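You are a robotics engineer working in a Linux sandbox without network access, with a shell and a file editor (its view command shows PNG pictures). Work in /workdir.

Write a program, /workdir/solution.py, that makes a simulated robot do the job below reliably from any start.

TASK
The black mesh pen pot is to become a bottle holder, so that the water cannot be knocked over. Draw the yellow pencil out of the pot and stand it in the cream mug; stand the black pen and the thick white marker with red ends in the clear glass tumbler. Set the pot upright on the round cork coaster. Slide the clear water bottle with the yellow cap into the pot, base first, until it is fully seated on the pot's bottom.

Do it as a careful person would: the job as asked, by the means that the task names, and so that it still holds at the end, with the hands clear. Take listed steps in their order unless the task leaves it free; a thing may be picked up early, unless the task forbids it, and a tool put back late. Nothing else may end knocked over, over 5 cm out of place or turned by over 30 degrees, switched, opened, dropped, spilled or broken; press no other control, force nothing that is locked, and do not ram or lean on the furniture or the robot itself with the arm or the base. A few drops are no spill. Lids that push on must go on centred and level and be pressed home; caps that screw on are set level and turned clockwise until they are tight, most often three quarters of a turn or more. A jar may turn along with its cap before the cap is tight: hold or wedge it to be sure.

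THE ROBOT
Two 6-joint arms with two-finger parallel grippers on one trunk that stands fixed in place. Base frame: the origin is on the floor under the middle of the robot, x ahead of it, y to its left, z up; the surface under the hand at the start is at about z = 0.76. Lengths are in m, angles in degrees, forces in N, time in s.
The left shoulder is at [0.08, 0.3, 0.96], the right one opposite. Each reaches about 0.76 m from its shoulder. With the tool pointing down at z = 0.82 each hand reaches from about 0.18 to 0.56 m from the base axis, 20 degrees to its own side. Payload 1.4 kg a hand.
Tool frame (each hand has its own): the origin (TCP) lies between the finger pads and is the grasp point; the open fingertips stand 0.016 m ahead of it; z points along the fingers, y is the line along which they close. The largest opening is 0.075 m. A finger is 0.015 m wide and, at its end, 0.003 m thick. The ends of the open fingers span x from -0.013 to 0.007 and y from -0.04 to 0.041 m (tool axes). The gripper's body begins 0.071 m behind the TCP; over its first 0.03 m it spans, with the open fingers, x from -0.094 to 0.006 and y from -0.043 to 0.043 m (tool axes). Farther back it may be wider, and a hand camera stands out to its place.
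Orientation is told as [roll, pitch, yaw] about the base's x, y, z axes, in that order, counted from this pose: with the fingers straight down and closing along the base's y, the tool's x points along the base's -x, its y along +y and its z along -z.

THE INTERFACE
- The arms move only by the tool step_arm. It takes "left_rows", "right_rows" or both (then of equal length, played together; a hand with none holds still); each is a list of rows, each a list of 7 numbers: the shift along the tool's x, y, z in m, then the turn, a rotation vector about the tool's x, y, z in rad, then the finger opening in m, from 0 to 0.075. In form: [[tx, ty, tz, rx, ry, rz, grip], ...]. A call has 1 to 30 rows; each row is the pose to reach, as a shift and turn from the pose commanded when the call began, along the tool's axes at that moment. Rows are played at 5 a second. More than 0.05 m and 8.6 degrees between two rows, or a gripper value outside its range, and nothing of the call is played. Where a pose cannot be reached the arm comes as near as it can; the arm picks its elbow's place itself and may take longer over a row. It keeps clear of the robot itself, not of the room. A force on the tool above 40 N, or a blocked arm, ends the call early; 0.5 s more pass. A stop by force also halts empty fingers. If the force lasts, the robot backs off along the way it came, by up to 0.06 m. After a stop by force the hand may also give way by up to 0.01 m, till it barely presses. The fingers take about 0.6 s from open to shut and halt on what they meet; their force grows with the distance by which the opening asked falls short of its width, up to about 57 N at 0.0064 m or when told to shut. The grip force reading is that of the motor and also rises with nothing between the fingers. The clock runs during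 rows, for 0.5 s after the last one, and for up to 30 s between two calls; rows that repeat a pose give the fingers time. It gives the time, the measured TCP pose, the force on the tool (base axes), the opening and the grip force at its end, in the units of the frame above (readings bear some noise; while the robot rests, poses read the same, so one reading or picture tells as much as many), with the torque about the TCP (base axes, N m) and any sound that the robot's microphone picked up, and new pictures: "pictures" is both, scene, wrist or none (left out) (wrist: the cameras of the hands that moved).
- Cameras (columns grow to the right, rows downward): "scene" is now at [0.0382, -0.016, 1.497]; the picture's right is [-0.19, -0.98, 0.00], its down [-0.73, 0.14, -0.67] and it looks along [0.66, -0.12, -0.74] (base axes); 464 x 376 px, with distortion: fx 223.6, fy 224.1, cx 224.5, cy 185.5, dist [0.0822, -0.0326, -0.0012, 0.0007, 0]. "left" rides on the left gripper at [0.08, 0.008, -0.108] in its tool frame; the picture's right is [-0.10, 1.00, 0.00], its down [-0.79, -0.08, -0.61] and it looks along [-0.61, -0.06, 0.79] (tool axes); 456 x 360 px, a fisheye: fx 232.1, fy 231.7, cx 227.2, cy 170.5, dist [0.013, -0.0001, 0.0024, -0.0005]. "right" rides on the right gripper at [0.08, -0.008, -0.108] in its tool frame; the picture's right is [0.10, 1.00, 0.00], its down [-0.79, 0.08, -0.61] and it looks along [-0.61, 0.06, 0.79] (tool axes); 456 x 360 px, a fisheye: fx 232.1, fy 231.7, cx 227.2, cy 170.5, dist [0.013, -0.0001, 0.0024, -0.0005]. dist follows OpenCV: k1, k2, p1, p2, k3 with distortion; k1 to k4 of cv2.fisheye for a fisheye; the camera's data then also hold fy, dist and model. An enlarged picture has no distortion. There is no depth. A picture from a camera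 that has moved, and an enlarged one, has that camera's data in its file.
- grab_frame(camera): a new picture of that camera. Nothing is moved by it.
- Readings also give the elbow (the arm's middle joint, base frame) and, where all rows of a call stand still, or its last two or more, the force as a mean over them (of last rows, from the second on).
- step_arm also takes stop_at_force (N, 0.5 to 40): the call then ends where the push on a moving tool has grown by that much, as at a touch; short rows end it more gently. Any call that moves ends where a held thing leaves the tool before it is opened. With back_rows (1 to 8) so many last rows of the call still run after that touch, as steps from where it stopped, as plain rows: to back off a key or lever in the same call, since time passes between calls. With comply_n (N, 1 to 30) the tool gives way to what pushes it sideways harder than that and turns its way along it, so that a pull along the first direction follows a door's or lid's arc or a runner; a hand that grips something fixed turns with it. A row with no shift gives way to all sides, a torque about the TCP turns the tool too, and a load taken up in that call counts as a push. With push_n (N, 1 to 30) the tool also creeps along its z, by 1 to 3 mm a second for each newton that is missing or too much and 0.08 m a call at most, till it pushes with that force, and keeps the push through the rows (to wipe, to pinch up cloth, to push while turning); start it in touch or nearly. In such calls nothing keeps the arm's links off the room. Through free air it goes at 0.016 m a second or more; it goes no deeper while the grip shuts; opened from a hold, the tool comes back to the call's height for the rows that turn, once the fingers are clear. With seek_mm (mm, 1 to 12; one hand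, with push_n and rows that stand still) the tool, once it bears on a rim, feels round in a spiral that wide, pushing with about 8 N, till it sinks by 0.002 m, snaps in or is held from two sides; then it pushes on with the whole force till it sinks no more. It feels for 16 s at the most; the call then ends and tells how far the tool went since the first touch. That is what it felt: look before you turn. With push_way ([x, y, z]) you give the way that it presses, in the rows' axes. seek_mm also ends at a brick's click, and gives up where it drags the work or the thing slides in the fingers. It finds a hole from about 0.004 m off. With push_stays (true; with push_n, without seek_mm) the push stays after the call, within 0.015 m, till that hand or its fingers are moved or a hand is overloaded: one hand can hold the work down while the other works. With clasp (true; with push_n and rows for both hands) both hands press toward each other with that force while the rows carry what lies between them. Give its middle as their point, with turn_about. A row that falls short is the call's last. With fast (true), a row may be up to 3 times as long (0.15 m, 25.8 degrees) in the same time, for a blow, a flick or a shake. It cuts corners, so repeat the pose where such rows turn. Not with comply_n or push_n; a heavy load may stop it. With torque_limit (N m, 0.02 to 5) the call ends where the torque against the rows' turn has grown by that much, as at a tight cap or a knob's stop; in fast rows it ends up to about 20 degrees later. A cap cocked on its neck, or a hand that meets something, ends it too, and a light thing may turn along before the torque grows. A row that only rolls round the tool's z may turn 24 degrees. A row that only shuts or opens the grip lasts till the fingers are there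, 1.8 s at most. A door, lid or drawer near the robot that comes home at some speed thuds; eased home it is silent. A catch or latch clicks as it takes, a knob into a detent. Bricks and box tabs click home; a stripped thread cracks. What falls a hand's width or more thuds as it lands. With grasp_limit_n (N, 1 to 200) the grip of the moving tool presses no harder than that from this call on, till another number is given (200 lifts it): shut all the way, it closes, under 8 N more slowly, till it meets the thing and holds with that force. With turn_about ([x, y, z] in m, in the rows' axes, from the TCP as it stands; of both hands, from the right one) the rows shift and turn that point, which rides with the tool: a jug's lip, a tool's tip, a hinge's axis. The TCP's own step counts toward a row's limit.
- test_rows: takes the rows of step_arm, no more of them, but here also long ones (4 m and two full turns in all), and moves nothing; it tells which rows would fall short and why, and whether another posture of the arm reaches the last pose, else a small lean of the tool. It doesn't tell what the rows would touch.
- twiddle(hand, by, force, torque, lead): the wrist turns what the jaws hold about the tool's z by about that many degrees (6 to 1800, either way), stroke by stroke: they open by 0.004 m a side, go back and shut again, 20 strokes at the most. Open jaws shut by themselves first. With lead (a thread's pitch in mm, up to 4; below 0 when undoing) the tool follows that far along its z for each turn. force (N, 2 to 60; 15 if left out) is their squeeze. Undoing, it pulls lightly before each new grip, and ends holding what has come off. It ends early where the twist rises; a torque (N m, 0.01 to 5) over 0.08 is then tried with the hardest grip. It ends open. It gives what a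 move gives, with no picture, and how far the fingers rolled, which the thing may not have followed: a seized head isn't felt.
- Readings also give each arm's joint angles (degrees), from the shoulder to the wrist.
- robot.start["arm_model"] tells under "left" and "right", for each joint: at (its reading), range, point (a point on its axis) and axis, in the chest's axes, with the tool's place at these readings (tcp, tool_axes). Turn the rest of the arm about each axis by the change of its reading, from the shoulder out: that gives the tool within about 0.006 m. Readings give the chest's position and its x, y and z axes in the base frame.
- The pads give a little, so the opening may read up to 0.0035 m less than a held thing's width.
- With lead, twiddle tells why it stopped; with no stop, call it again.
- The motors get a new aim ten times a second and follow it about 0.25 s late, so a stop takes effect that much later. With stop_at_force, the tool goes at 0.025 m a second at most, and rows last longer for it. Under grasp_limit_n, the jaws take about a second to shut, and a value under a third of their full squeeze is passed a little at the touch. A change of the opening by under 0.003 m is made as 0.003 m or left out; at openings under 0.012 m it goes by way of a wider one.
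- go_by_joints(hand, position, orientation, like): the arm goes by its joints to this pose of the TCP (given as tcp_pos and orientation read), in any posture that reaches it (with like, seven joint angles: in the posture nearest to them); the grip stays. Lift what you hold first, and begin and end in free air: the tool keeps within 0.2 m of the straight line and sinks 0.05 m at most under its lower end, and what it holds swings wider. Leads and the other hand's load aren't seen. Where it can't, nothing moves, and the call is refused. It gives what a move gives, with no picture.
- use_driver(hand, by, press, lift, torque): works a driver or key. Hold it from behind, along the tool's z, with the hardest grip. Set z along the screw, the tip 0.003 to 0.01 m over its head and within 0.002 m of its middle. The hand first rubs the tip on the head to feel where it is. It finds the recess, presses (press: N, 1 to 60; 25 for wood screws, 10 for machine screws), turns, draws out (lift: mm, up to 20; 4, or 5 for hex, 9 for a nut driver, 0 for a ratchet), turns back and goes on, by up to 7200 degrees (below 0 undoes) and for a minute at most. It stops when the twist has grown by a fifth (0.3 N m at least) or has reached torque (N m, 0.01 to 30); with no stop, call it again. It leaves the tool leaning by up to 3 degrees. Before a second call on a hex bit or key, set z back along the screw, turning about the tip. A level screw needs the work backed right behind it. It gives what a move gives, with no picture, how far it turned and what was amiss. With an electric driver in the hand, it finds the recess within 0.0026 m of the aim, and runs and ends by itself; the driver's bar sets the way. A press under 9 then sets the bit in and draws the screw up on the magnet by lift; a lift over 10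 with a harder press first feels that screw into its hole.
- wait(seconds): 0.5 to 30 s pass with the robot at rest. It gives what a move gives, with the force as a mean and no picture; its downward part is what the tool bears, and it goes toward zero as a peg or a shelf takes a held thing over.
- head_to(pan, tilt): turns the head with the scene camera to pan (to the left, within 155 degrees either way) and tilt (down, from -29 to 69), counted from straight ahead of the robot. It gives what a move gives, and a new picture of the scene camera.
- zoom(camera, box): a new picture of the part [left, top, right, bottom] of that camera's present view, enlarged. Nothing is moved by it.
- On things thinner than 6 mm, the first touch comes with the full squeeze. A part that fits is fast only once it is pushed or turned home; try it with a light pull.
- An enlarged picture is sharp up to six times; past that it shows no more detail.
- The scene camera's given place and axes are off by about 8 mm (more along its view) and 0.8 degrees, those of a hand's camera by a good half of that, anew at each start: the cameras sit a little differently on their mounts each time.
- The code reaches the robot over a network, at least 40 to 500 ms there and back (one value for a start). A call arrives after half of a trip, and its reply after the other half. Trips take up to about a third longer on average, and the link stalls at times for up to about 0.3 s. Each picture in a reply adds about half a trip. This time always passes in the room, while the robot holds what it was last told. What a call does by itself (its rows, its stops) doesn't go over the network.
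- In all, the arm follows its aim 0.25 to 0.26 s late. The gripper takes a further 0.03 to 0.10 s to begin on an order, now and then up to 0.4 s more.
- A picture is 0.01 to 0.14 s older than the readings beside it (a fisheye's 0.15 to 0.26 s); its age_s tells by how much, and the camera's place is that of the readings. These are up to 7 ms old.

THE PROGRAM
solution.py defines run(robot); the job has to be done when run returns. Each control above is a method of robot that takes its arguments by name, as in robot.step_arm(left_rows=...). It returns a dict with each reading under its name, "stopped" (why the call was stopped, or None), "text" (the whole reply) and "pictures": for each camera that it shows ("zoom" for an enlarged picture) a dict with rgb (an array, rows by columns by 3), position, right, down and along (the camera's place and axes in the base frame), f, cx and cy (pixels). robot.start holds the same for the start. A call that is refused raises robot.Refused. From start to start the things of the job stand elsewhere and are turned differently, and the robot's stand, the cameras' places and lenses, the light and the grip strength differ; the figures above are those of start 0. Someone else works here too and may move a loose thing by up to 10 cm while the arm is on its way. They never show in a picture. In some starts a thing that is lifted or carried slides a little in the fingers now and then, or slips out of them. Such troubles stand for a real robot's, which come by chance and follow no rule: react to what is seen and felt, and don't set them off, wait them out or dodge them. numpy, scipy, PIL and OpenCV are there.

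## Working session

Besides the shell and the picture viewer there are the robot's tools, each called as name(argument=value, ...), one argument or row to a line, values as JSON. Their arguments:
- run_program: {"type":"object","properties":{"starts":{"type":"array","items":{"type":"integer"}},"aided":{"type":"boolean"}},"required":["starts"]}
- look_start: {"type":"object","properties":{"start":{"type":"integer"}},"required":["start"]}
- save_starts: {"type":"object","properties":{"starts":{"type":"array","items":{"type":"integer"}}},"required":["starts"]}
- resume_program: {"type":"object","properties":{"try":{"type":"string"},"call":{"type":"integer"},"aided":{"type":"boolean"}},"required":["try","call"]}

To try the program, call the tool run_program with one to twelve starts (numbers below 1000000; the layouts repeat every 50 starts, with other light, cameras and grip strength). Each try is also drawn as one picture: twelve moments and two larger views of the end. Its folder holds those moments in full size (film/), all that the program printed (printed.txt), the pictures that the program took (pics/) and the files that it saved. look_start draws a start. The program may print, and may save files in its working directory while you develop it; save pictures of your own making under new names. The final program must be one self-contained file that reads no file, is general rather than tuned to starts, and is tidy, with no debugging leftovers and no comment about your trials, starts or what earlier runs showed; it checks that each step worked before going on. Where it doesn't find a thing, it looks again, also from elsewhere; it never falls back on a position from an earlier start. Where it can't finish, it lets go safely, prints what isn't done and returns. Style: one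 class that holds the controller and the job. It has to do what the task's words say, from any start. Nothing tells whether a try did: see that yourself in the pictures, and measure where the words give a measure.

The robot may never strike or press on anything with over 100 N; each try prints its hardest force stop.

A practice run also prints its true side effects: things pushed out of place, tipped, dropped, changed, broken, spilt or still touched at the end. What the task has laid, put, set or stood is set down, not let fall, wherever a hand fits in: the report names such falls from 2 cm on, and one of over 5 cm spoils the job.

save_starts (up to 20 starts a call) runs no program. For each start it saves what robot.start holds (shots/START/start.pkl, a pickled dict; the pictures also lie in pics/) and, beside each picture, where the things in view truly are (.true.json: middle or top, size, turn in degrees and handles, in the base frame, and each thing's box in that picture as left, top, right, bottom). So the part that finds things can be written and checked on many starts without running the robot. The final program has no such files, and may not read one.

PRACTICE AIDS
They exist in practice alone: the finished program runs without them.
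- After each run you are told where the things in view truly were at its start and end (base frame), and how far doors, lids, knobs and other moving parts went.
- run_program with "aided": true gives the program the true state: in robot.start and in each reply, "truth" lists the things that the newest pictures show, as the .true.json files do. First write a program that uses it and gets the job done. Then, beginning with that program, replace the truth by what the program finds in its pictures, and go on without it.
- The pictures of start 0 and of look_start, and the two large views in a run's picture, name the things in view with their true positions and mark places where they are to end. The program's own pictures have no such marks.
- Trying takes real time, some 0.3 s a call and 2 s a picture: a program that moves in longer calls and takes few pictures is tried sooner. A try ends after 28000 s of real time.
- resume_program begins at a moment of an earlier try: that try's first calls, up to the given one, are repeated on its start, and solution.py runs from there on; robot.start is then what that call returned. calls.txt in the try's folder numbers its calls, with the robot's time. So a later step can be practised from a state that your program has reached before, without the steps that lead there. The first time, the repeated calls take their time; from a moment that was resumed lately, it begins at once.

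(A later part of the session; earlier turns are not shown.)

```bash
cd /workdir && sed -n 1,380p src/d_job.py
```

```text
class BottleHolderJob:
    """Controls the robot and does the job."""

    def __init__(self, robot):
        self.robot = robot
        self.arms = {}
        for index, hand in enumerate(SIDES):
            self.arms[hand] = Record(
                chain=make_chain(robot.start['arm_model'][hand], robot.start['chest position']),
                faults=6 + len(FAULT_SPREAD) * index + np.arange(len(FAULT_SPREAD)),
                opening=OPEN, lead=np.zeros(6), drag=np.zeros(6), load=0.0, mount=None, learnt_at=None,
                held=None, in_hand=None, origin=None, refuges=[])
        self.take_readings(robot.start)
        for arm in self.arms.values():
            arm.command = arm.reading
        # The scene camera's error and both arms' faults, as a Kalman filter knows them.
        self.belief = np.zeros(6 + 2 * len(FAULT_SPREAD))
        self.doubt = np.diag(np.r_[SCENE_SPREAD, FAULT_SPREAD, FAULT_SPREAD] ** 2)
        self.desk = self.scene = None
        self.things = {}    # name: frame, for what has been seen and is not in a hand
        self.tried = []     # (name, grip) of the picks that went wrong
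        self.calibrated = self.in_order = False     # in order: the hands are empty and all has just been seen

    # ------------------------------------------------------------ moving

    def take_readings(self, reply):
        for hand, arm in self.arms.items():
            spin = Rotation.from_euler('xyz', reply[f'{hand}_orientation'], degrees=True).as_matrix()
            arm.reading = pose(reply[f'{hand}_tcp_pos'], spin @ aim(0, 90))
            arm.joints = np.radians(reply[f'{hand}_joint angles'])[JOINTS]
            arm.gap = reply[f'{hand}_finger_gap']

    def fault_effects(self, hand, joints):
        arm = self.arms[hand]
        return fault_effects(arm.chain, joints, arm.load)

    def tool(self, hand):
        """Where the tool truly is."""
        arm = self.arms[hand]
        return nudged(arm.reading, self.belief[arm.faults] @ self.fault_effects(hand, arm.joints))

    def solve(self, hand, tools):
        """For true tool poses: the readings and joint angles that go with them, and the reach to spare."""
        arm = self.arms[hand]
        joints, _ = inverse(arm.chain, tools)
        readings = nudged(tools, -self.belief[arm.faults] @ self.fault_effects(hand, joints))
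        joints, miss = inverse(arm.chain, readings, joints)
        corners = forward(arm.chain, joints)[1][:, 1:4]
        slack = norm(np.diff(corners, axis=1)).sum(1) - norm(corners[:, 2] - corners[:, 0])
        return readings, joints, np.where(miss < 5e-4, slack - 0.006, -1)

    def play(self, hand, commands, **options):
        """Sends poses as rows. A call that is stopped is a setback."""
        arm = self.arms[hand]
        for first in range(0, len(commands), 30):
            part = commands[first:first + 30]
            steps = np.linalg.inv(arm.command) @ part
            rows = np.c_[pos(steps), turn_of(axes_of(steps)), np.full(len(part), arm.opening)]
            reply = self.robot.step_arm(**{f'{hand}_rows': rows.tolist()}, **options)
            self.take_readings(reply)
            arm.command = arm.reading if reply['stopped'] else part[-1]
            if arm.held and arm.gap < 0.001:
                name, arm.held, arm.load = arm.held, None, 0.0
                raise RuntimeError(f'the {name} slipped out of the fingers')
            if reply['stopped']:
                raise RuntimeError(f"the {hand} arm was stopped: {reply['stopped']}")

    def follow(self, hand, waypoints, pace=0.03, unload=False):
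        """Goes through true tool poses on straight lines, about pace m a row; may leave its load at the last."""
        arm, stops = self.arms[hand], [self.tool(hand), *waypoints]
        tools = np.concatenate([stops[0][None]] + [ease(a, b, pace) for a, b in zip(stops, stops[1:])])
        readings, joints, _ = self.solve(hand, tools)
        drag = [arm.drag]
        for step in np.diff(joints, axis=0):
            drag.append(np.clip(drag[-1] + step / 0.002, -1, 1))
        arm.drag, commands = drag[-1], [arm.command]
        for goal in nudged(readings, arm.lead + trailing(arm.chain, joints, arm.load, np.array(drag)))[1:]:
            commands += [*glide(commands[-1], goal, max(1.5 * pace, 0.008), 8)]
        if unload:
            commands += [*glide(commands[-1], readings[-1], 0.012, 4)]
            arm.load = 0.0
        self.play(hand, np.array(commands[1:] + commands[-1:]))

    def lead_on(self, hand, goal, gains=(0.7, 0.7, 0.45, 0.7, 0.7, 0.7)):
        """Leads the command on by what the soft joints have left to go."""
        arm, most = self.arms[hand], np.repeat([0.025, 0.06], 3)
        arm.lead = np.clip(arm.lead + step_between(self.tool(hand), goal) * gains, -most, most)

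    def settle(self, hand, goal, tolerance=0.0012):
        for _ in range(4):
            if norm(step_between(self.tool(hand), goal) * [1, 1, 0.5, 0.15, 0.15, 0.15]) < tolerance:
                return
            self.lead_on(hand, goal)
            self.follow(hand, [goal], 0.01)

    def lower(self, hand, goal):
        """Brings the held thing straight down in short moves, the shorter while it is off its line."""
        arm = self.arms[hand]
        height = pos(self.tool(hand))[2] - pos(goal)[2]
        while height > 0.001:
            off = norm((pos(self.tool(hand) @ arm.in_hand) - pos(goal @ arm.in_hand))[:2])
            height = max(height - np.interp(off, (0.001, 0.003), (0.012, 0.003)), 0)
            self.follow(hand, [shifted(goal, height * UP)], 0.004)
            self.lead_on(hand, shifted(goal, height * UP))

    def set_fingers(self, hand, opening, force=30):
        arm = self.arms[hand]
        arm.opening = opening
        self.play(hand, np.array([arm.command] * 3), grasp_limit_n=force)

    # ------------------------------------------------------------ planning

    def parts(self, hand):
        arm = self.arms[hand]
        return arm_parts(arm.chain, arm.joints, self.tool(hand), arm.gap)

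    def gaps(self, hand, tools, opening, load=None, apart=()):
        """For tool poses: the gap to the table or the other hand, and to each thing; -1 where out of reach.

        load: spheres of a held thing in the tool frame, which may touch the table and the things in apart.
        """
        flat = tools.reshape(-1, 4, 4)
        _, joints, spare = self.solve(hand, flat)
        reachable = spare > 0
        gaps = np.full((len(flat), len(self.things) + 1), -1.0)
        if reachable.any():
            flat = flat[reachable]
            bare = loaded = np.concatenate(arm_parts(self.arms[hand].chain, joints[reachable], flat, opening), 1)
            if load is not None:
                held = np.concatenate([carry(flat, load[:, :3]), np.tile(load[:, 3:], (len(flat), 1, 1))], -1)
                loaded = np.concatenate([bare, held], 1)
            lowest = bare if apart else loaded
            partner = carry(self.tool(OTHER[hand]), PARTNER_MIDDLES)
            room = np.minimum(lowest[..., 2] - TABLE, norm(lowest[..., None, :3] - partner).min(-1) - 0.1)
            gaps[reachable] = np.transpose(
                [(room - lowest[..., 3]).min(1)]
                + [thing_gap(KINDS[name], frame, bare if name in apart else loaded)
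                   for name, frame in self.things.items()])
        return gaps.reshape(*tools.shape[:-2], -1)

    def crowding(self, gaps, room=0.012):
        """The cost of coming near things along a way (the last axis but one); pens yield to a nudge."""
        least, firm = gaps.min(-2), np.array([True] + [name not in PENS for name in self.things])
        allowed = np.r_[0.002, np.where(firm[1:], -0.0005, -0.004)]
        cost = (np.maximum(room - least, 0) / 0.004) ** 2
        cost += np.where(firm, 40, 15) * np.exp(-np.maximum(least, 0) / 0.003)
        return cost.sum(-1) + 1e3 * (least < allowed).any(-1) + 1e5 * (least.min(-1) < -0.5)

    def load_of(self, name, in_hand):
        spheres = thing_spheres(KINDS[name])
        return np.c_[carry(in_hand, spheres[:, :3]), spheres[:, 3]]

    def route(self, hand, goal):
        """The cheapest of some ways to a pose, over and around the things."""
        arm, start = self.arms[hand], self.tool(hand)
        load = self.load_of(arm.held, arm.in_hand) if arm.held else None

        def raised(tool, level, back):
            inward = unit((arm.chain.points[0] - pos(tool)) * [1, 1, 0])
            return shifted(tool, max(level - pos(tool)[2], 0) * UP + back * inward)
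        ways = [[goal]]
        middle = nudged(start, step_between(start, goal) / 2)
        for level, back in grid((0, 0.95, 0.99, 1.03, 1.07, 1.11), (0, 0.05, 0.11)):
            ways += [[raised(start, level, back), raised(goal, level, back), goal],
                     [raised(start, level, back), goal], [raised(goal, level, back), goal],
                     [raised(middle, level, back), goal], [raised(middle, level, -back), goal]]
        tracks = [np.concatenate([glide(a, b, 0.015, 6) for a, b in zip([start] + way, way)]) for way in ways]
        gaps = self.gaps(hand, np.concatenate([start[None]] + tracks), max(arm.gap, arm.opening), load)
        gaps = gaps[1:] + np.clip(0.004 - gaps[0], 0, 0.03) * (gaps[0] > -0.5)
        costs = [self.crowding(gap, 0.02) + self.crowding(gap[:, None], 0.03).clip(0, 60).sum() / 20 + 0.3 * len(gap)
                 for gap in np.split(gaps, np.cumsum([len(track) for track in tracks])[:-1])]
        if min(costs) > 1e3:
            raise RuntimeError(f'no free way for the {hand} arm')
        return ways[int(np.argmin(costs))]

    def travel(self, hand, goal):
        arm = self.arms[hand]
        arm.lead = arm.lead / 2
        self.follow(hand, self.route(hand, goal), (0.015 if arm.load > 2 else 0.02) if arm.held else 0.035)

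    def ways_round(self, hand, frames, grips):
        """Tool poses for each grip, turned round the axis of each frame, with their indices and awkwardness."""
        which, grip, spin = grid(range(len(frames)), range(len(grips)), range(0, 360, 8)).T
        tools = frames[which] @ pose(np.zeros(3), turn(np.outer(np.radians(spin), UP))) @ grips[grip]
        outward = unit((pos(tools) - self.arms[hand].chain.points[0]) * [1, 1, 0])
        sideways = np.degrees(np.arcsin((axes_of(tools)[..., 2] * np.cross(UP, outward)).sum(-1)))
        keep = (np.abs(sideways) < 55) & ((axes_of(tools)[..., 2] * outward).sum(-1) > -0.1)
        return tools[keep], which[keep], grip[keep], (sideways[keep] / 25) ** 2

    def stand_off(self, tools):
        """The poses from which a thing is approached, and to which the hand withdraws."""
        return shifted(tools, 0.035 * (UP - axes_of(tools)[..., 2]))

    def approach_gaps(self, hand, tools, opening):
        step = pos(self.stand_off(tools)) - pos(tools)
        return self.gaps(hand, np.stack([shifted(tools, share * step) for share in (0, 0.15, 0.4, 1)], 1), opening)

    def opening_for(self, name):
        return width_of(name) + (0.013 if name in ('pen', 'marker') else 0.022)

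    def depth_in(self, holder):
        """How far a thing has to rise to be well clear of what it stands in."""
        return 0.03 if holder not in HOLDERS else length_of(holder) - floor_of(holder) + 0.024

    def way_out(self, name):
        """The shift that draws a thing clear of its holder, between its own axis and the vertical."""
        holder = self.holder_of(name)
        way = UP + axes_of(self.things[name])[:, 2] * (holder is not None)
        return self.depth_in(holder) * way / way[2]

    def seats(self, hand, name, holder):
        """The frames in which a thing may be left in or on a holder (None: the table), and their costs."""
        if holder is None:
            steps = grid((0, 0.05, 0.1), (-0.1, -0.05, 0, 0.05, 0.1), [0])
            feet = (pos(self.arms[hand].origin) + steps) * [1, 1, 0] + TABLE * UP
            lying = upright(feet + 0.02 * UP, heading(180))
            return lying if name in PENS else upright(feet), 300 * norm(steps)
        floor = pos(self.things[holder]) + floor_of(holder) * UP
        if name not in PENS:
            return upright(floor)[None], np.zeros(1)
        lean, way = grid((8, 14, 20), range(0, 360, 45)).T
        depth, slope = length_of(holder) - floor_of(holder), np.tan(np.radians(lean))
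        out = KINDS[holder].bore / 1000 - radius_of(name) - 0.003 - depth * slope
        return (upright(floor + out[:, None] * heading(way) + 0.003 * UP, unit(slope[:, None] * heading(way) + UP)),
                (lean - 8) / 3)

    def placings(self, hand, name, holder, grips):
        """Tool poses that set a thing down, the grip that each goes with, and their costs."""
        seats, dislike = self.seats(hand, name, holder)
        tools, seat, grip, cost = self.ways_round(hand, seats, grips)
        rise = self.depth_in(holder) * UP
        spare = self.solve(hand, shifted(tools, rise))[2]
        cost += dislike[seat] + KINDS[name].weight * (np.maximum(0.04 - spare, 0) / 0.015) ** 2
        tools, grip, cost = tools[spare > 0], grip[spare > 0], cost[spare > 0]
        for index in set(grip):
            mine = np.flatnonzero(grip == index)
            way = np.stack([shifted(tools[mine], share * rise) for share in (0, 0.15, 0.5, 1)], 1)
            load = self.load_of(name, np.linalg.inv(grips[index]))
            down = self.gaps(hand, way, width_of(name), load, (holder, GOALS.get(holder)))
            away = self.gaps(hand, way, self.opening_for(name))
            cost[mine] += self.crowding(np.concatenate([down, away], 1), 0.02)
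        return tools, grip, cost

    def plan_pick(self, name, holder):
        """The best hand and grip to take a thing, such that it can also be set down."""
        best = Record(cost=np.inf)
        grips, dislike = grips_for(name)
        dislike = dislike + [15 * self.tried.count((name, index)) for index in range(len(grips))]
        for hand in SIDES:
            arm = self.arms[hand]
            arm.origin = self.things.pop(name)
            _, grip, cost = self.placings(hand, name, holder, grips)
            self.things[name] = arm.origin
            later = np.array([cost[grip == index].min(initial=1e5) for index in range(len(grips))])
            plan = self.plan_grasp(hand, name, grips, dislike + later)
            best = plan if plan.cost < best.cost else best
        return best

    def plan_grasp(self, hand, name, grips, extra, like=None, loyalty=0):
        """The best tool pose on a thing, with an extra cost for each grip and for turning away from like."""
        tools, _, grip, cost = self.ways_round(hand, self.things[name][None], grips)
        cost += extra[grip] + 1e5 * (self.solve(hand, shifted(tools, self.way_out(name)))[2] < 0)
        shut = self.gaps(hand, tools[:, None], width_of(name))
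        shut[..., 1 + list(self.things).index(name)] = 1
        cost += self.crowding(np.concatenate([self.approach_gaps(hand, tools, self.opening_for(name)), shut], 1))
        if like is not None:
            cost += loyalty * np.minimum(norm(step_between(like, tools)[:, 3:]), 1)
        best = cost.argmin()
        return Record(name=name, hand=hand, tool=tools[best], cost=cost[best], grips=grips, extra=extra,
                      grip=grip[best])

    # ------------------------------------------------------------ looking

    def watch(self, hand, point, post=POSTS[0]):
        """Takes a hand out of the way, with its camera facing a point."""
        place = post * [1, SIDES[hand], 1]
        sight = unit(point - place + [0.09, -0.06 * SIDES[hand], 0])
        azimuth, dip = np.clip(azimuth_of(sight), -38, 38), np.clip(tilt_of(sight) - 76, 26, 60)
        self.travel(hand, pose(place, aim(azimuth, dip)))

    def learn(self, hand, view, reach):
        """Finds a hand camera's true place by the table's grain, and from that the arm's faults."""
        arm = self.arms[hand]
        effects, reading = self.fault_effects(hand, arm.joints), arm.reading
        view.pose = self.tool(hand) @ arm.mount
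        match = register(self.desk, view, reach)
        if match is None:
            return False
        local = arm.faults[:6]
        fade = np.ones(len(self.belief))
        fade[local] = 0 if arm.learnt_at is None else np.exp(-norm(arm.joints - arm.learnt_at) / 0.6)
        belief, doubt = self.belief * fade, self.doubt * np.outer(fade, fade)
        doubt[local, local] += (1 - 0.95 * fade[local] ** 2) * FAULT_SPREAD[:6] ** 2

        def predict(step):
            state = belief + step
            camera = nudged(reading, state[arm.faults] @ effects) @ arm.mount
            return project(view, on_table(nudged(self.scene.pose, state[:6]), match[0]), camera)
        step, doubt = fit_pixels(predict, match[1], match[2], doubt)
        if step[local] @ (step[local] / FAULT_SPREAD[:6] ** 2) > 60:
            return False
        self.belief, self.doubt, arm.learnt_at = belief + step, doubt, arm.joints
        self.desk.view.pose = nudged(self.scene.pose, self.belief[:6])
        return True

    def scene_mosaic(self):
        (f, _), (cx, cy), (height, width) = self.scene.focal, self.scene.centre, self.scene.rgb.shape[:2]
        half = 0.28 * f * np.array([1, height / width])
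        middles = grid((cx - 0.5 * f, cx, cx + 0.5 * f), (cy - 0.24 * f, cy + 0.18 * f))
        return mosaic([self.enlarged('scene', middle, half) for middle in middles])

    def enlarged(self, camera, middle, half):
        box = [int(n) for n in (*(middle - half), *(middle + half))]
        return make_view(self.robot.zoom(camera=camera, box=box)['pictures']['zoom'])

    def calibrate(self):
        """Shows both hand cameras the table from some poses, and works out where cameras and tools truly are."""
        shots = {hand: [] for hand in SIDES}
        for hand, side in SIDES.items():
            back = shifted(self.tool(hand), [-0.02, 0, 0])
            self.follow(hand, [back, pose([min(pos(back)[0], 0.44), 0.3 * side, 1.02], aim(0, 75))], 0.02)
        for x, y, z, azimuth, dip in CALIBRATION_POSES:
            for hand, side in SIDES.items():
                self.follow(hand, [pose([x, y * side, z], aim(azimuth * side, dip))], 0.035)
                view = make_view(self.robot.grab_frame(camera=hand)['pictures'][hand])
                shots[hand].append((view, self.arms[hand].reading, self.arms[hand].joints))
        reply = self.robot.head_to(pan=0, tilt=52)
        self.scene = make_view(reply['pictures']['scene'])
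        self.desk = make_desk(self.scene_mosaic())
        for hand, arm in self.arms.items():
            views = [make_view(self.robot.start['pictures'][hand])] + [shot[0] for shot in shots[hand]]
            arm.mount = fit_mount(views, np.linalg.inv(shots[hand][0][1]) @ views[1].pose)
        for index in np.roll(range(len(CALIBRATION_POSES)), 1):
            for hand, arm in self.arms.items():
                view, arm.reading, arm.joints = shots[hand][index]
                self.learn(hand, view, 36 if arm.learnt_at is None else 16)
        self.take_readings(reply)
        if any(arm.learnt_at is None for arm in self.arms.values()):
            raise RuntimeError("a hand's camera could not be matched to the table")
        self.doubt[:6], self.doubt[:, :6] = 0, 0
        self.calibrated = True

    def close_up(self, camera, point, radius):
        """An enlarged view of the room round a point, or None if the camera does not face it."""
        if camera == 'scene':
            given, true = self.scene.pose, self.desk.view.pose
            whole = Record(**{**vars(self.scene), 'pose': true})
        else:
            arm = self.arms[camera]
            whole = make_view(self.robot.grab_frame(camera=camera)['pictures'][camera])
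            given = whole.pose
            if norm(arm.joints - arm.learnt_at) > 0.01:
                self.learn(camera, whole, 8)
            true = whole.pose = self.tool(camera) @ arm.mount
        size, distance = np.array(whole.rgb.shape[1::-1]), norm(point - pos(true))
        half = np.clip(whole.focal[0] * np.arctan(radius / distance), size[0] / 12, size[1] / 2.6)
        middle = project(whole, point)
        if np.any(np.abs(middle - size / 2) > size / 2 + half / 2):
            return None
        view = self.enlarged(camera, np.clip(middle, half, size - half - 1), half)
        view.pose = true @ np.linalg.inv(given) @ view.pose
        hide(view, self.parts('left') + self.parts('right'), distance + 0.02)
        return view

    def look(self, point, radius=0.13):
        views = [self.close_up(camera, point, radius) for camera in (*SIDES, 'scene')]
        return [view for view in views if view is not None]

    def holder_of(self, name):
        """What a thing stands in or on, if anything."""
        frame = self.things.get(name)
        if frame is None or tilt_of(axes_of(frame)[:, 2]) > 60:
            return None
        for holder in HOLDERS if name in PENS else {'pot': ['coaster'], 'bottle': ['pot']}.get(name, []):
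            if holder in self.things and norm((pos(frame) - pos(self.things[holder]))[:2]) < radius_of(holder):
                return holder
        return None
```

```bash
cd /workdir && sed -n 380,730p src/d_job.py
```

```text
    def unblocked(self, name, views, frame):
        """The views, less what the plainer upright things hide of a thing that is thought to be at a frame."""
        plainer = STANDING[1:STANDING.index(name)] if name in STANDING else ()
        if name not in self.things and frame is not None and name in STANDING:
            plainer = ('bottle', 'mug')
        blockers = [outline_of(other, self.things[other]) for other in plainer
                    if other in self.things and other != 'coaster']

        def in_front(part, view):
            distance = np.inf if frame is None else norm((pos(frame) - pos(view.pose))[:2])
            return norm((part[0, :3] - pos(view.pose))[:2]) < distance + 0.09
        return [veiled(view, name, [part for part in blockers if in_front(part, view)]) for view in views]

    def find_standing(self, name, views, spots):
        """The best place for an upright thing among spots on the table, or on what it is to stand on."""
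        base = GOALS.get(name)
        rivals = [other for other in STANDING[:STANDING.index(name)]
                  if other in self.things and name not in ('coaster', GOALS.get(other))]

        def place(spots):
            feet, penalty = np.c_[spots, np.full(len(spots), TABLE)], np.zeros(len(spots))
            if base in self.things:
                on_base = norm(spots - pos(self.things[base])[:2]) < radius_of(base)
                feet[on_base, 2] = pos(self.things[base])[2] + floor_of(base)
            for other in rivals:
                apart = norm(spots - pos(self.things[other])[:2])
                penalty += 9 * (apart < radius_of(name) + radius_of(other) - 0.015)
            return pose(feet), penalty
        rough = best_fit(name, views, place, spots, 2)
        return best_fit(name, views, place, square(pos(rough.frame), 0.004, 0.0004), 0)

    def find_inside(self, name, holder, views):
        """The best place for a pen that stands in a holder."""
        floor = pos(self.things[holder]) + floor_of(holder) * UP
        depth, room = length_of(holder) - floor_of(holder), KINDS[holder].bore / 1000 - radius_of(name)

        def place(guesses):
            foot, rim = guesses[:, :3], np.c_[guesses[:, 3:], np.full(len(guesses), depth)]
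            penalty = (100 * np.maximum(norm(foot[:, :2]) - room - 0.004, 0) + 0.05 * (foot[:, 2] / 0.002) ** 2
                       + 100 * np.maximum(norm(rim[:, :2]) - room - 0.003, 0))
            return upright(floor + foot, unit(rim - foot)), penalty
        guesses = np.random.default_rng(0).uniform(-1, 1, (20000, 5)) * [room, room, 0.002, room, room] * 1.05
        return best_fit(name, views, place, guesses[place(guesses)[1] < 0.05], 10)

    def find_held(self, hand, views):
        """Measures how a thing sits in the fingers, where it may have slid or swung."""
        arm, tool = self.arms[hand], self.tool(hand)
        spread = np.array([0.009, 0.0015, 0.009, 0.025, 0.1, 0.025])

        def place(steps):
            return (tool @ pose(steps[:, :3], turn(steps[:, 3:])) @ arm.in_hand,
                    0.03 * np.log1p((steps / spread) ** 2).sum(1))
        noise = np.random.default_rng(0).standard_normal((9000, 6)) * spread
        fit = best_fit(arm.held, self.unblocked(arm.held, views, tool @ arm.in_hand), place,
                       noise * np.repeat([0.3, 1, 2], 3000)[:, None], 14, 0.9 * KINDS[arm.held].sure)
        if fit.quality >= 0.8:
            arm.in_hand = np.linalg.inv(tool) @ fit.frame
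        return fit.quality >= 0.8

    def update_standing(self, name, views, spots):
        """Finds an upright thing again; less evidence will do where it was last seen. Tells if it was found."""
        before = self.things.get(name)
        views = self.unblocked(name, views, before)
        fit = self.find_standing(name, views, spots)
        if before is not None and norm(pos(fit.frame) - pos(before)) > 0.01:
            stay = self.find_standing(name, views, square(pos(before), 0.006, 0.002))
            near = norm(pos(fit.frame) - pos(before)) < 0.03
            if fit.quality < max(1, stay.quality + (0 if near else 0.4)):
                fit = stay
        found = fit.quality >= (0.55 if before is not None and norm(pos(fit.frame) - pos(before)) < 0.012 else 1)
        if found:
            for other in PENS:
                if self.holder_of(other) == name:
                    self.things[other] = shifted(self.things[other], pos(fit.frame) - pos(before))
            self.things[name] = fit.frame
        return found

    def update_pen(self, name, views, holders):
        """Finds a pen again in one of some holders. Tells if it was found."""
        views, before = self.unblocked(name, views, None), self.holder_of(name)
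        best = 1
        for holder in holders:
            fit = self.find_inside(name, holder, views)
            if fit.quality + 0.35 * (holder == before) > best:
                best, self.things[name] = fit.quality + 0.35 * (holder == before), fit.frame
        return best > 1

    def find_anywhere(self, name, views):
        if name in PENS:
            return self.update_pen(name, views, [holder for holder in ('pot', GOALS[name]) if holder in self.things])
        return self.update_standing(name, views, grid(np.arange(0.28, 0.92, 0.0025), np.arange(-0.5, 0.55, 0.0025)))

    def take_stock(self):
        """With the hands out of the way, finds all things afresh; for those it misses it looks from elsewhere."""
        middle = np.array([0.55, 0.05, 0.82])
        for hand in SIDES:
            self.watch(hand, middle)
        views = [self.scene_mosaic()]
        views[0].pose = self.desk.view.pose
        hide(views[0], self.parts('left') + self.parts('right'), 1.0)
        missing = [name for name in STANDING if not self.find_anywhere(name, views) and name != 'stand'] + [*PENS]
        for index, post in enumerate(POSTS):
            for hand in SIDES:
                if index:
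                    self.watch(hand, middle, post)
                views += filter(None, [self.close_up(hand, middle + [0, 0.07, 0.03], 0.24)])
            missing = [name for name in missing if not self.find_anywhere(name, views)]
            if 'coaster' in missing and self.holder_of('pot'):
                missing.remove('coaster')
            if not missing:
                break
        for name in missing:
            self.things.pop(name, None)
        for name in ('coaster', 'pot', 'bottle'):
            if name in self.things and self.holder_of('pot'):
                self.update_standing(name, views, square(pos(self.things[name]), 0.015, 0.0025))
        for hand in SIDES if index else ():
            self.watch(hand, middle)

    def check_round(self, name, height, radius=0.14):
        """Looks closely at a thing and updates all near it. Gives the views, and whether the thing was found."""
        holder = self.holder_of(name) if name in PENS else name
        point = pos(self.things[name]) + height * UP
        views, found = self.look(point, radius), {}
        for other in STANDING[1:]:
            if other in self.things and (other == holder or norm((pos(self.things[other]) - point)[:2]) < 0.16):
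                found[other] = self.update_standing(other, views, square(pos(self.things[other]), 0.115, 0.0025))
        for other in PENS:
            if holder and self.holder_of(other) == holder:
                found[other] = self.update_pen(other, views, [holder])
        return views, found[name]

    def has_risen(self, holder):
        """Whether a holder has come along with what is being drawn out of it."""
        stood, waist = self.things[holder], np.r_[length_of(holder) / 2 * UP, 1]
        views = self.unblocked(holder, self.look((stood @ waist)[:3]), stood)
        steps = np.random.default_rng(0).standard_normal((8000, 6)) * [0.012, 0.012, 0.025, 0.12, 0.12, 0]
        fit = best_fit(holder, views, lambda some: (nudged(stood, some), 0.5 * np.abs(some[:, 2])),
                       steps * np.repeat([0.2, 1], 4000)[:, None], 8)
        return fit.quality > 0.8 and ((fit.frame - stood) @ waist)[2] > 0.014

    # ------------------------------------------------------------ the job

    def line_up(self, plan):
        """Brings the open hand before a thing, following it if it was moved. Gives the plan that then holds."""
        name, hand = plan.name, plan.hand
        for attempt in range(6):
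            start = self.stand_off(plan.tool)
            self.travel(hand, start)
            self.settle(hand, start, 0.003)
            if not (self.check_round(name, 0.1)[1] or self.check_round(name, 0.1, 0.26)[1]):
                raise RuntimeError(f'the {name} is not where it was')
            plan = self.plan_grasp(hand, name, plan.grips, plan.extra, plan.tool, 10 + 60 * attempt)
            if plan.cost > 1e3:
                raise RuntimeError(f'there is no room to take the {name}')
            change = step_between(start, self.stand_off(plan.tool))
            if norm(change[:3]) < 0.015 and norm(change[3:]) < 0.3:
                return plan
        raise RuntimeError(f'the {name} does not stay in place')

    def pick(self, plan):
        name, hand, arm = plan.name, plan.hand, self.arms[plan.hand]
        self.watch(OTHER[hand], pos(self.things[name]) + 0.08 * UP)
        self.set_fingers(hand, self.opening_for(name))
        plan = self.line_up(plan)
        self.tried.append((name, plan.grip))
        start = self.stand_off(plan.tool)
        halfway = nudged(start, 0.4 * step_between(start, plan.tool))
        self.follow(hand, [start, halfway], 0.008)
        self.settle(hand, halfway, 0.0015)
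        self.follow(hand, [plan.tool], 0.006)
        self.settle(hand, plan.tool, 0.002)
        self.set_fingers(hand, 0.0)
        if abs(arm.gap - width_of(name)) > 0.004 + 0.07 * width_of(name):
            self.set_fingers(hand, self.opening_for(name))
            self.follow(hand, [start], 0.008)
            raise RuntimeError(f'the fingers missed the {name}')
        way_out, source = self.way_out(name), self.holder_of(name)
        arm.refuges = [holder for holder in (source, GOALS[name]) if holder in self.things]
        arm.origin = self.things.pop(name)
        arm.in_hand = np.linalg.inv(self.tool(hand)) @ arm.origin
        if name != 'pot':
            arm.in_hand[1, 3] -= (arm.in_hand @ [0, 0, pos(plan.grips[plan.grip])[2], 1])[1]
        arm.held, arm.load = name, KINDS[name].weight
        if source in HOLDERS:
            self.follow(hand, [shifted(plan.tool, 0.4 * way_out)], 0.008)
            if self.has_risen(source):
                self.follow(hand, [plan.tool], 0.006)
                self.set_down(hand, plan.tool)
                raise RuntimeError(f'the {source} came along with the {name}')
        self.follow(hand, [shifted(plan.tool, way_out)], 0.01)
        self.settle(hand, shifted(plan.tool, way_out), 0.004)
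        self.tried.pop()

    def plan_place(self, hand, holder):
        arm = self.arms[hand]
        tools, _, cost = self.placings(hand, arm.held, holder, np.linalg.inv(arm.in_hand)[None])
        if len(cost):
            change = step_between(self.tool(hand), shifted(tools, self.depth_in(holder) * UP))
            cost += 3 * norm(change[:, 3:]) + 30 * norm(change[:, :3])
        if cost.min(initial=1e5) > 1e3:
            raise RuntimeError(f'there is no room to set the {arm.held} down')
        return tools[cost.argmin()]

    def hover(self, hand, holder):
        """Lines the held thing up over its holder, following that if it was moved. Gives the pose to set it down."""
        name, rise, trusted = self.arms[hand].held, self.depth_in(holder) * UP, False
        goal = self.plan_place(hand, holder)
        for _ in range(6):
            above = shifted(goal, rise)
            self.travel(hand, above)
            self.settle(hand, above, 0.003)
            views, found = self.check_round(holder, 0.08 if name == 'pot' else 0.13)
            self.find_held(hand, views)
            if not (found or trusted):
                inward = unit((self.arms[hand].chain.points[0] - pos(above)) * [1, 1, 0])
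                self.travel(hand, shifted(above, 0.09 * inward + 0.07 * (UP + [0, SIDES[hand], 0])))
                trusted = self.check_round(holder, 0.08, 0.24)[1]
                if not trusted:
                    raise RuntimeError(f'the {holder} is not where it was')
            if name == 'bottle' and not self.holder_of('pot'):
                raise RuntimeError('the pot has left the coaster')
            goal = self.plan_place(hand, holder)
            change = step_between(self.tool(hand), shifted(goal, rise))
            if norm(change[:3]) < 0.015 and norm(change[3:]) < 0.2:
                return goal
        raise RuntimeError(f'the {name} could not be lined up with the {holder}')

    def place(self, hand, holder):
        arm, name = self.arms[hand], self.arms[hand].held
        self.watch(OTHER[hand], pos(self.things[holder]) + 0.14 * UP)
        for _ in range(3):
            goal = self.hover(hand, holder)
            above = shifted(goal, self.depth_in(holder) * UP)
            self.follow(hand, [above], 0.006)
            self.settle(hand, above, 0.002)
            self.lower(hand, shifted(goal, 0.012 * UP))
            self.find_held(hand, self.check_round(holder, 0.07)[0])
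            gap = pos(self.things[holder]) + floor_of(holder) * UP - pos(self.tool(hand) @ arm.in_hand)
            if norm(gap[:2]) < (0.03 if name in PENS else 0.012) and -0.04 < gap[2] < 0.005:
                return self.set_down(hand, shifted(self.tool(hand), gap * [name == 'pot', name == 'pot', 1]))
            self.follow(hand, [above], 0.007)
        raise RuntimeError(f'the {name} does not go into its place')

    def set_down(self, hand, goal):
        """Lowers the held thing till its support bears it, and lets go."""
        arm, share = self.arms[hand], self.arms[hand].load / 4
        self.lower(hand, shifted(goal, 0.006 * UP))
        height = 1.0
        for _ in range(8):
            before, height = height, pos(self.tool(hand))[2] - pos(goal)[2]
            if arm.load < 0.01 and (before - height < 0.001 or height < -0.003):
                break
            arm.load = max(arm.load - share, 0)
            self.follow(hand, [shifted(goal, (min(height, 0) - 0.002) * UP)], 0.003)
            self.lead_on(hand, goal, (0.6, 0.6, 0, 0, 0, 0))
        self.let_go(hand)

    def let_go(self, hand):
        """Takes all strain off the arm, opens the fingers and rises."""
        arm, name = self.arms[hand], self.arms[hand].held
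        arm.lead, arm.drag, arm.load = np.zeros(6), np.zeros(6), 0.0
        self.play(hand, glide(arm.command, arm.reading, 0.004, 1))
        self.things[name], arm.held = self.tool(hand) @ arm.in_hand, None
        self.set_fingers(hand, self.opening_for(name))
        self.follow(hand, [shifted(self.tool(hand), 0.05 * UP)], 0.008)

    def put_aside(self, hand):
        """Sets the held thing down on a free part of the table, in one go."""
        goal = self.plan_place(hand, None)
        way = self.route(hand, shifted(goal, self.depth_in(None) * UP))
        self.follow(hand, way + [shifted(goal, 0.01 * UP), goal], 0.03, unload=True)
        self.let_go(hand)

    def free_hands(self):
        """Stands a held pen in the next holder that is left to try; puts any other held thing aside."""
        for hand, arm in self.arms.items():
            if arm.held in PENS and arm.refuges:
                self.place(hand, arm.refuges.pop(0))
            elif arm.held:
                self.put_aside(hand)

    def is_done(self, name, holder):
        if self.holder_of(name) != holder or name != 'pot':
            return self.holder_of(name) == holder
        inside = ['pot', 'bottle'] if self.holder_of('bottle') else ['pot']
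        middle = np.mean([pos(self.things[other]) for other in inside], 0)
        return norm((middle - pos(self.things[holder]))[:2]) < (0.017 if 'bottle' in inside else 0.01)

    def undone(self):
        steps = [{name: holder for name, holder in step.items() if not self.is_done(name, holder)} for step in STEPS]
        return [step for step in steps if step]

    def do(self, step):
        """Moves one thing of a step to its place; a bottle in the pot first makes way."""
        missing = [name for name in (*step, *step.values()) if name not in self.things]
        if missing:
            raise RuntimeError(f'the {missing[0]} was not found')
        if 'pot' in step and self.holder_of('bottle'):
            step = {'bottle': None}
        plan = min((self.plan_pick(name, holder) for name, holder in step.items()), key=lambda plan: plan.cost)
        if plan.cost > 1e3:
            raise RuntimeError(f'there is no way to move the {plan.name}')
        self.pick(plan)
        if step[plan.name]:
            self.place(plan.hand, step[plan.name])
        else:
            self.put_aside(plan.hand)

    def attempt(self, action):
        """Tells whether an action went through, and says why if not."""
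        try:
            action()
        except (RuntimeError, self.robot.Refused) as setback:
            print(f'Setback: {setback}.')
            return False
        return True

    def advance(self):
        """Does the next thing that is to be done, and looks at what came of it."""
        if not self.calibrated:
            self.calibrate()
        if not self.in_order:
            self.free_hands()
            self.take_stock()
        self.in_order = False
        if self.undone():
            self.do(self.undone()[0])
            self.take_stock()
        self.in_order = True

    def run(self):
        for _ in range(MOST_ROUNDS):
            if self.attempt(self.advance) and not self.undone():
                print('The job is done.')
                return
        if self.calibrated:
            any(self.attempt(self.free_hands) for _ in range(3))
            self.attempt(self.take_stock)
        for step in self.undone():
            for name, holder in step.items():
                print(f'Not done: the {name} is not in its place at the {holder}.')


def run(robot):
    BottleHolderJob(robot).run()
```

```bash
cd /workdir && cat src/c_find.py src/z_dev.py
```

```text
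# ---------------------------------------------------------------- finding things

def tones(view):
    """How strongly each pixel shows each tone that the things are told by."""
    if view.tones is None:
        def channels(sigma):
            tone = log_colour(blur(view.rgb.astype(np.float32), sigma))
            return tone.mean(2), tone[..., 0] - tone[..., 1], tone[..., 1] - tone[..., 2]
        light, warm, yellow = channels(0.5)
        soft_light, soft_warm, soft_yellow = channels(1.2)
        black = -2 * soft_light - 5 * (np.abs(soft_warm) + np.abs(soft_yellow))
        view.tones = dict(dark=-light / 0.45, light=light / 0.3, cool=-warm / 0.15, pale=(light - 2 * warm) / 0.6,
                          cork=(soft_yellow - soft_warm + 0.25 * soft_light) / 0.2,
                          yellow=(yellow - np.abs(warm - 0.1) + 0.3 * light) / 0.6,
                          red=(warm - 0.5 * np.abs(yellow)) / 0.45,
                          white=(light - np.abs(warm) - np.abs(yellow)) / 0.6,
                          pink=(warm - yellow + 0.6 * light) / 0.4,
                          black=np.maximum(black, np.percentile(black, 30)))
    return view.tones


def probes(tone, heights, angles, inside, outside, also=None, rise=0, weight=1.0):
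    """Spots on a round thing that show more of a tone than one or two spots beside them.

    In mm and degrees, in a frame at the thing's foot with z along its axis and x towards the camera.
    """
    height, angle = grid(np.atleast_1d(heights), np.atleast_1d(angles)).T
    spots = [radius * heading(angle) + (height + lift)[:, None] * UP
             for radius, lift in ((inside, 0), (outside, rise), (outside if also is None else also, rise))]
    return Record(tone=tone, spots=np.stack(spots, 1).astype(np.float32) / 1000, weight=weight / len(height))


def evidence(looks, view, feet, axes):
    """For each guess of a thing's foot and axis: how well the view bears it out, and how much of it is in view."""
    if len(feet) > 4000:
        parts = [evidence(looks, view, feet[i:i + 4000], axes[i:i + 4000]) for i in range(0, len(feet), 4000)]
        return np.concatenate(parts, 1)
    side = unit(np.cross(axes, pos(view.pose) - feet))
    frames = pose(feet, np.stack([np.cross(side, axes), side, axes], -1))
    in_camera = (np.linalg.inv(view.pose) @ frames).astype(np.float32)
    result = np.zeros((2, len(feet)))
    for look in looks:
        pixels = through_lens(view, carry(in_camera, look.spots.reshape(-1, 3)))
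        value = sample(view.tones[look.tone], pixels).reshape(len(feet), -1, 3)
        contrast = np.maximum(np.tanh(value[..., 0] - np.maximum(value[..., 1], value[..., 2])), -0.4)
        result += look.weight * np.array([np.nansum(contrast, 1), np.isfinite(contrast).sum(1)])
    return result / sum(look.weight * len(look.spots) for look in looks)


def support(name, views, frames):
    """Evidence and share in view, summed over views."""
    return sum(evidence(KINDS[name].looks, view, pos(frames), axes_of(frames)[..., 2]) for view in views)


def best_fit(name, views, place, guesses, rounds, unseen=0.0):
    """The best borne-out frame of a thing, and its quality.

    place turns guesses into frames and a penalty for each; unseen is the evidence credited to hidden parts.
    """
    def score(some):
        frames, penalty = place(some)
        found, seen = support(name, views, frames)
        return found - unseen * seen - penalty
    frames = place(best_of(score, guesses, rounds, 60 * guesses.shape[1])[0][None])[0]
    return Record(frame=frames[0], quality=quality(name, views, frames[0]))


def quality(name, views, frame):
    """How well a thing is seen at a place, as a multiple of what makes it sure. A pen takes two views."""
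    each = sorted(found / max(seen, 0.6) for found, seen in (support(name, [view], frame[None])[:, 0] for view in views))
    return np.mean(each[-2 if name in PENS else -1:]) / KINDS[name].sure


def veiled(view, name, parts):
    """A copy of a view for finding one thing, in which other things count as hiding what they cover."""
    copy = Record(**vars(view))
    hide(copy, parts, np.inf)
    copy.tones = {look.tone: np.where(copy.hidden, np.nan, tones(view)[look.tone]) for look in KINDS[name].looks}
    return copy


def hide(view, parts, distance):
    """Marks the pixels that convex sets of spheres cover, as far as these are nearer than distance."""
    mask = np.zeros(view.rgb.shape[:2], np.uint8) if view.hidden is None else view.hidden.astype(np.uint8)
    for part in parts:
        local = (part[:, :3] - pos(view.pose)) @ axes_of(view.pose)
        near = (norm(local) < distance) & (local[:, 2] > part[:, 3] + 0.005) & (norm(local) > 0.05)
        if near.any():
            outline = local[near, None] + (part[near, 3, None, None] + 0.001) * heading(np.arange(0, 360, 30))
            pixels = np.clip(through_lens(view, outline), -9000, 9000).reshape(-1, 2).astype(np.int32)
            cv2.fillConvexPoly(mask, cv2.convexHull(pixels), 1)
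    view.hidden = mask > 0


ROUND, NEAR, FAR, FLANKS = range(0, 360, 15), range(-75, 76, 15), range(105, 256, 15), (90, 270)

# What is known of each thing, in mm. tubes: its walls (from, to, radius, half the thickness); looks: see
# probes; sure: the evidence that counts as found; floor and bore: its inside; width: the opening on it.
KINDS = {
    'stand': Record(
        tubes=[(0, 15, 0, 65), (0, 300, 45, 12), (235, 305, 0, 70)], sure=0.45,
        looks=[probes('black', 10, ROUND, 60, 68), probes('black', 10, ROUND, 40, 75)]),
    'coaster': Record(
        tubes=[(0, 6, 0, 50)], sure=0.5, floor=6,
        looks=[probes('cork', 5, ROUND, 47.5, 52.5, weight=2), probes('cork', 5, ROUND, 44, 58)]),
    'mug': Record(
        tubes=[(0, 95, 37, 2), (15, 85, 58, 20)], sure=0.45, floor=10, bore=34,
        looks=[probes('pale', 94.5, FAR, 37, 40), probes('light', 94.5, NEAR, 36.5, 33),
               probes('pale', range(15, 91, 15), FLANKS, 37, 41), probes('pale', 2, NEAR, 35, 41, weight=0.5)]),
    'pot': Record(
        tubes=[(0, 98, 38, 2)], sure=0.38, floor=3, bore=36, width=8, weight=1.3,
        looks=[probes('dark', 96, range(75, 286, 10), 38, 43, 33, weight=2), probes('dark', 2, NEAR, 38, 42),
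               probes('dark', 2, NEAR, 25, 48), probes('dark', range(10, 86, 15), FLANKS, 36, 42),
               probes('dark', 95.5, ROUND, 39, 39, rise=7)]),
    'bottle': Record(
        tubes=[(0, 135, 0, 32), (135, 165, 0, 27), (165, 216, 0, 18)], sure=0.45, width=31, weight=4.5,
        looks=[probes('yellow', range(197, 213, 5), FLANKS, 14, 18), probes('yellow', 215, FAR, 14, 18, weight=0.7),
               probes('yellow', 198, NEAR, 16, 16, rise=-7, weight=0.5),
               probes('cool', range(62, 103, 10), FLANKS, 30, 34.5),
               probes('pale', range(62, 103, 10), FLANKS, 30, 34.5, weight=0.5),
               probes('cool', (10, 22, 34, 46, 120), FLANKS, 27, 35, weight=0.5),
               probes('cool', 64, NEAR, 32, 32, rise=-7, weight=0.5)]),
    'tumbler': Record(
        tubes=[(0, 92, 38, 2)], sure=0.13, floor=15, bore=35,
        looks=[probes('dark', 91, range(0, 360, 10), 38.5, 41, 36)]),
    'pencil': Record(
        tubes=[(0, 172, 0, 4)], sure=0.25, width=8, weight=0.0,
        looks=[probes('yellow', range(18, 146, 9), FLANKS, 2, 6, -6, weight=4),
               probes('yellow', 16, 0, 2, 2, rise=-7, weight=0.6),
               probes('yellow', 145, 0, 2, 2, rise=7, weight=0.5), probes('pink', 167, FLANKS, 1.5, 6, weight=0.4),
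               probes('pink', 169, 0, 0, 0, rise=9, weight=0.4)]),
    'marker': Record(
        tubes=[(0, 135, 0, 9.5)], sure=0.4, width=18, weight=0.0,
        looks=[probes('white', range(55, 124, 8), FLANKS, 6, 11, weight=2.5),
               probes('red', (10, 22, 34), FLANKS, 6.5, 12, -12), probes('red', 132, FLANKS, 6, 11, -11, weight=0.7),
               probes('red', 135, 180, 6, 11, weight=0.5), probes('red', 132, 0, 8, 8, rise=-9, weight=0.5),
               probes('red', 39, 0, 9, 9, rise=12, weight=0.3)]),
    'pen': Record(
        tubes=[(0, 142, 0, 5.5)], sure=0.35, width=11, weight=0.0,
        looks=[probes('black', range(20, 95, 6), FLANKS, 2.5, 7.5, -7.5, weight=2.5),
               probes('black', range(98, 132, 4), FLANKS, 2.5, 7.5, -7.5, weight=2.5),
               probes('black', 129, FLANKS, 3, 3, rise=8, weight=0.3),
               probes('black', (19, 23), FLANKS, 2, 2, rise=-10, weight=0.5)]),
}
STANDING = ('stand', 'bottle', 'mug', 'pot', 'coaster', 'tumbler')
PENS = ('pencil', 'marker', 'pen')
HOLDERS = ('pot', 'mug', 'tumbler')
# The job's steps in their order: what is to go where.
STEPS = [{'pencil': 'mug'}, {'pen': 'tumbler', 'marker': 'tumbler'}, {'pot': 'coaster'}, {'bottle': 'pot'}]
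GOALS = {name: holder for step in STEPS for name, holder in step.items()}


def length_of(name):
    return max(tube[1] for tube in KINDS[name].tubes) / 1000


def radius_of(name):
    return sum(KINDS[name].tubes[0][2:]) / 1000


def floor_of(name):
    return KINDS[name].floor / 1000


def width_of(name):
    return KINDS[name].width / 1000


def outline_of(name, frame):
    """Small spheres round both ends of a thing."""
    ring = radius_of(name) * heading(np.arange(0, 360, 30))
    return np.c_[carry(frame, np.vstack([ring, ring + length_of(name) * UP])), np.zeros(24)]


def grips_for(name):
    """Ways to hold a thing: the tool's pose in the thing's frame, and how little each is liked."""
    if name == 'pot':
        side, dip = grid((-1, 1), (25, 35, 45, 55, 65)).T
        slope, depth = np.radians(dip), np.interp(dip, (25, 55), (0.019, 0.032))
        corner = np.c_[(depth / np.tan(slope) - 0.012 * np.sin(slope)) / 2, 0.037 * side, length_of(name) - depth]
        return pose(corner - aim(0, dip) @ [0.007, 0, 0.016], aim(0, dip)), ((dip - 50) / 20) ** 2
    if name == 'bottle':
        dip = np.arange(0, 41, 10)
        return pose(np.outer(0.199 + 0.005 * (dip / 40) ** 2, UP), aim(0, dip)), ((dip - 20) / 12) ** 2
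    dip, kind = grid((12, 22, 32, 42, 52, 62, 75), range(3)).T
    short, higher = np.array([(0.003, 0), (0.007, 0), (0.009, 0.008)])[kind].T
    height = length_of(name) - {'pencil': 0.028, 'pen': 0.021, 'marker': 0.016}[name] + higher
    return (pose(np.outer(height, UP) - np.outer(short, heading(0)), aim(0, dip)),
            ((dip - 40) / 20) ** 2 + 200 * short + 1000 * higher)


# ---- development logging
import pickle, time, traceback
np.set_printoptions(precision=1, suppress=True, linewidth=220)
RESUME = None
DEV = open('dev.txt', 'w')
def dprint(*a): print(*a, file=DEV, flush=True)
TRUE_NAMES = {'pen pot': 'pot', 'marker pen': 'marker', 'water bottle': 'bottle'}
_print = print
def print(*a, **k):
    _print(*a, **k)
    if 'file' not in k: _print('PRINT', *a, file=DEV, flush=True)
def mmdeg(s): return np.r_[s[:3] * 1000, np.degrees(s[3:])]
class Spy:
    def __init__(s, r): s.r = r; s.start = r.start; s.Refused = r.Refused; s.n = 0; s.busy = (); s.truth = {}; s.t = 0; s.note(r.start); s.calls = []
    def note(s, rep):
        s.t = rep.get('t', s.t)
        for a in rep.get('truth') or []:
            n = TRUE_NAMES.get(a['name'], a['name'])
            if n in KINDS and 'size' in a and (n != 'pen' or abs(a['size'][0] - 0.142) < 0.0015 and a['size'][1] > 0.0105 and ('pen' in s.truth or a['centre'][2] > 0.8)) and not (n == 'pen' and a['centre'][0] > 0.7 and a['centre'][1] > 0.3):
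                if n in s.truth and n not in s.busy and norm(np.subtract(a['centre'], s.truth[n]['centre'])) > 0.006:
                    dprint('   TRUE move', n, np.subtract(a['centre'], s.truth[n]['centre']) * 1000, 'tilt', a['tilt'], 'call', s.n)
                s.truth[n] = a
    def __getattr__(s, k):
        def f(**kw):
            rep = getattr(s.r, k)(**kw); s.n += 1; s.note(rep)
            s.calls.append((k, kw, {a: b for a, b in rep.items() if a not in ('pictures', 'truth')}))
            if k == 'step_arm' and ('short' in rep['text'] or rep['stopped'] or 'sound' in rep['text'].lower() or 'heard' in rep['text'].lower()): dprint('   TEXT', s.n, ' '.join(l for l in rep['text'].split('\n') if not l.startswith(('left_', 'right_', 'chest', 'head')))[:400])
            return rep
        return f
def run(robot):
    spy = Spy(robot); log = []; t0 = time.time()
    if RESUME:
        L = pickle.load(open('/workdir/runs/%s/log.pkl' % RESUME[0], 'rb')); spy.start = {**L['start'], **robot.start}
    job = BottleHolderJob(spy)
    if RESUME:
        job.belief, job.doubt, job.desk, job.calibrated = L['belief'], L['doubt'], make_desk(L['desk']), True
        job.scene = make_view(robot.grab_frame(camera='scene')['pictures']['scene'])
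        job.things = dict([e for e in L['log'] if e.call <= RESUME[1]][-1].things)
        for h, a in job.arms.items():
            m = [m for m in L['moves'] if m[0] == h and m[6] <= RESUME[1]][-1]
            a.mount, a.command, a.learnt_at, a.opening = L['mounts'][h], m[1], a.joints + 0.02, L['calls'][m[6] - 1][1][h + '_rows'][-1][6]
    def wrap(name, after):
        g = getattr(job, name)
        def f(*a, **k):
            r = g(*a, **k); after(r, *a); return r
        setattr(job, name, f)
    def say(*a): dprint('[%d %.0f/%.0fs]' % (spy.n, spy.t, time.time() - t0), *a)
    def desc(F): return '%s tilt %.0f' % ((pos(F) - TABLE * UP) * 1000, tilt_of(axes_of(F)[:, 2]))
    def tdesc(T): return '%s az %.0f dip %.0f' % (pos(T) * 1000, azimuth_of(axes_of(T)[:, 2]), tilt_of(axes_of(T)[:, 2]) - 90)
    def keep(tag, name, views, extra=None):
        log.append(Record(tag=tag, name=name, call=spy.n, things=dict(job.things), truth=dict(spy.truth), extra=extra, views=[id(v.rgb) for v in views]))
        for v in views: store.setdefault(id(v.rgb), Record(**{**vars(getattr(v, 'base', v)), 'tones': None}))
    store = {}; last = {}
    g_learn = job.learn
    def learn(h, v, reach):
        a = job.tool(h); ok = g_learn(h, v, reach); say('  learn', h, ok, mmdeg(step_between(a, job.tool(h)))); return ok
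    job.learn = learn
    wrap('find_standing', lambda r, n, V, s: (say('  stand', n, desc(r.frame), 'q %.2f' % r.quality, len(V), len(s)), keep('standing', n, V, (r.frame, r.quality))))
    wrap('find_inside', lambda r, n, h, V: (say('  inside', n, h, desc(r.frame), 'q %.2f' % r.quality, len(V)), keep('inside', n, V, ((r.frame, r.quality), h))))
    wrap('update_standing', lambda r, n, *a: r or say('  MISS', n))
    wrap('update_pen', lambda r, n, *a: r or say('  MISS', n))
    wrap('has_risen', lambda r, h: r and say('RISEN', h))
    wrap('lower', lambda r, h, g: say('  lower', mmdeg(step_between(g, job.tool(h))), 'lead', mmdeg(job.arms[h].lead)))
    wrap('let_go', lambda r, h: say('SET DOWN'))
    g_held = job.find_held
    def held(h, V):
        arm = job.arms[h]; a = arm.in_hand; r = g_held(h, V); say('  held', arm.held, 'q %.2f' % quality(arm.held, [veiled(v, arm.held, []) for v in V], job.tool(h) @ arm.in_hand), 'change', mmdeg(step_between(a, arm.in_hand)), desc(job.tool(h) @ arm.in_hand)); keep('held', arm.held, V, (job.tool(h), a, arm.in_hand)); return r
    job.find_held = held
    wrap('plan_grasp', lambda r, *a: say(' plan', r.name, r.hand, 'cost %.1f' % r.cost, tdesc(r.tool)))
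    wrap('plan_place', lambda r, *a: say(' plan place', a, tdesc(r)))
    wrap('settle', lambda r, h, goal, *a: say('  settle', mmdeg(step_between(goal, job.tool(h))), 'lead', mmdeg(job.arms[h].lead)))
    def fingers(r, h, o, *a):
        say(' fingers', h, o, 'gap', job.arms[h].gap)
    wrap('set_fingers', fingers)
    g_pick = job.pick
    def pick(plan): spy.busy = (plan.name,); say('PICK', plan.name, plan.hand); g_pick(plan); say('LIFTED gap', job.arms[plan.hand].gap)
    job.pick = pick
    def truth(n):
        a = spy.truth.get(n); return '' if a is None else 'true %s z %s' % (np.array(a['centre']) * 1000 - [0, 0, 760], a.get('foot_top_z'))
    g_fit = job.find_held
    def held2(h, V): r = g_fit(h, V); n = job.arms[h].held; say('     centre', (job.tool(h) @ job.arms[h].in_hand @ [0, 0, length_of(n) / 2, 1])[:3] * 1000 - [0, 0, 760], truth(n)); return r
    job.find_held = held2
    g_unb = job.unblocked
    def unb(n, V, F):
        W = g_unb(n, V, F)
        for v, w in zip(V, W): w.base = v
        return W
    job.unblocked = unb
    def stock(r): spy.busy = (); say('STOCK', job.undone())
    wrap('take_stock', stock)
    g_play = job.play; moves = []
    def play(h, c, **k):
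        arm = job.arms[h]
        try: g_play(h, c, **k)
        finally: moves.append((h, c[-1], arm.reading, arm.joints, arm.held, arm.gap, spy.n, job.tool(h), dict(spy.truth)))
    job.play = play
    try: job.run()
    except Exception: dprint(traceback.format_exc()); print('EXC', traceback.format_exc().strip().split('\n')[-1])
    say('END')
    for v in store.values(): v.tones = None
    pickle.dump(dict(log=log, views=store, moves=moves, calls=spy.calls, start={k: v for k, v in robot.start.items() if k != 'pictures'}, desk=job.desk and job.desk.view, belief=job.belief, doubt=job.doubt, mounts={h: getattr(a, 'mount', None) for h, a in job.arms.items()}), open('log.pkl', 'wb'))
```

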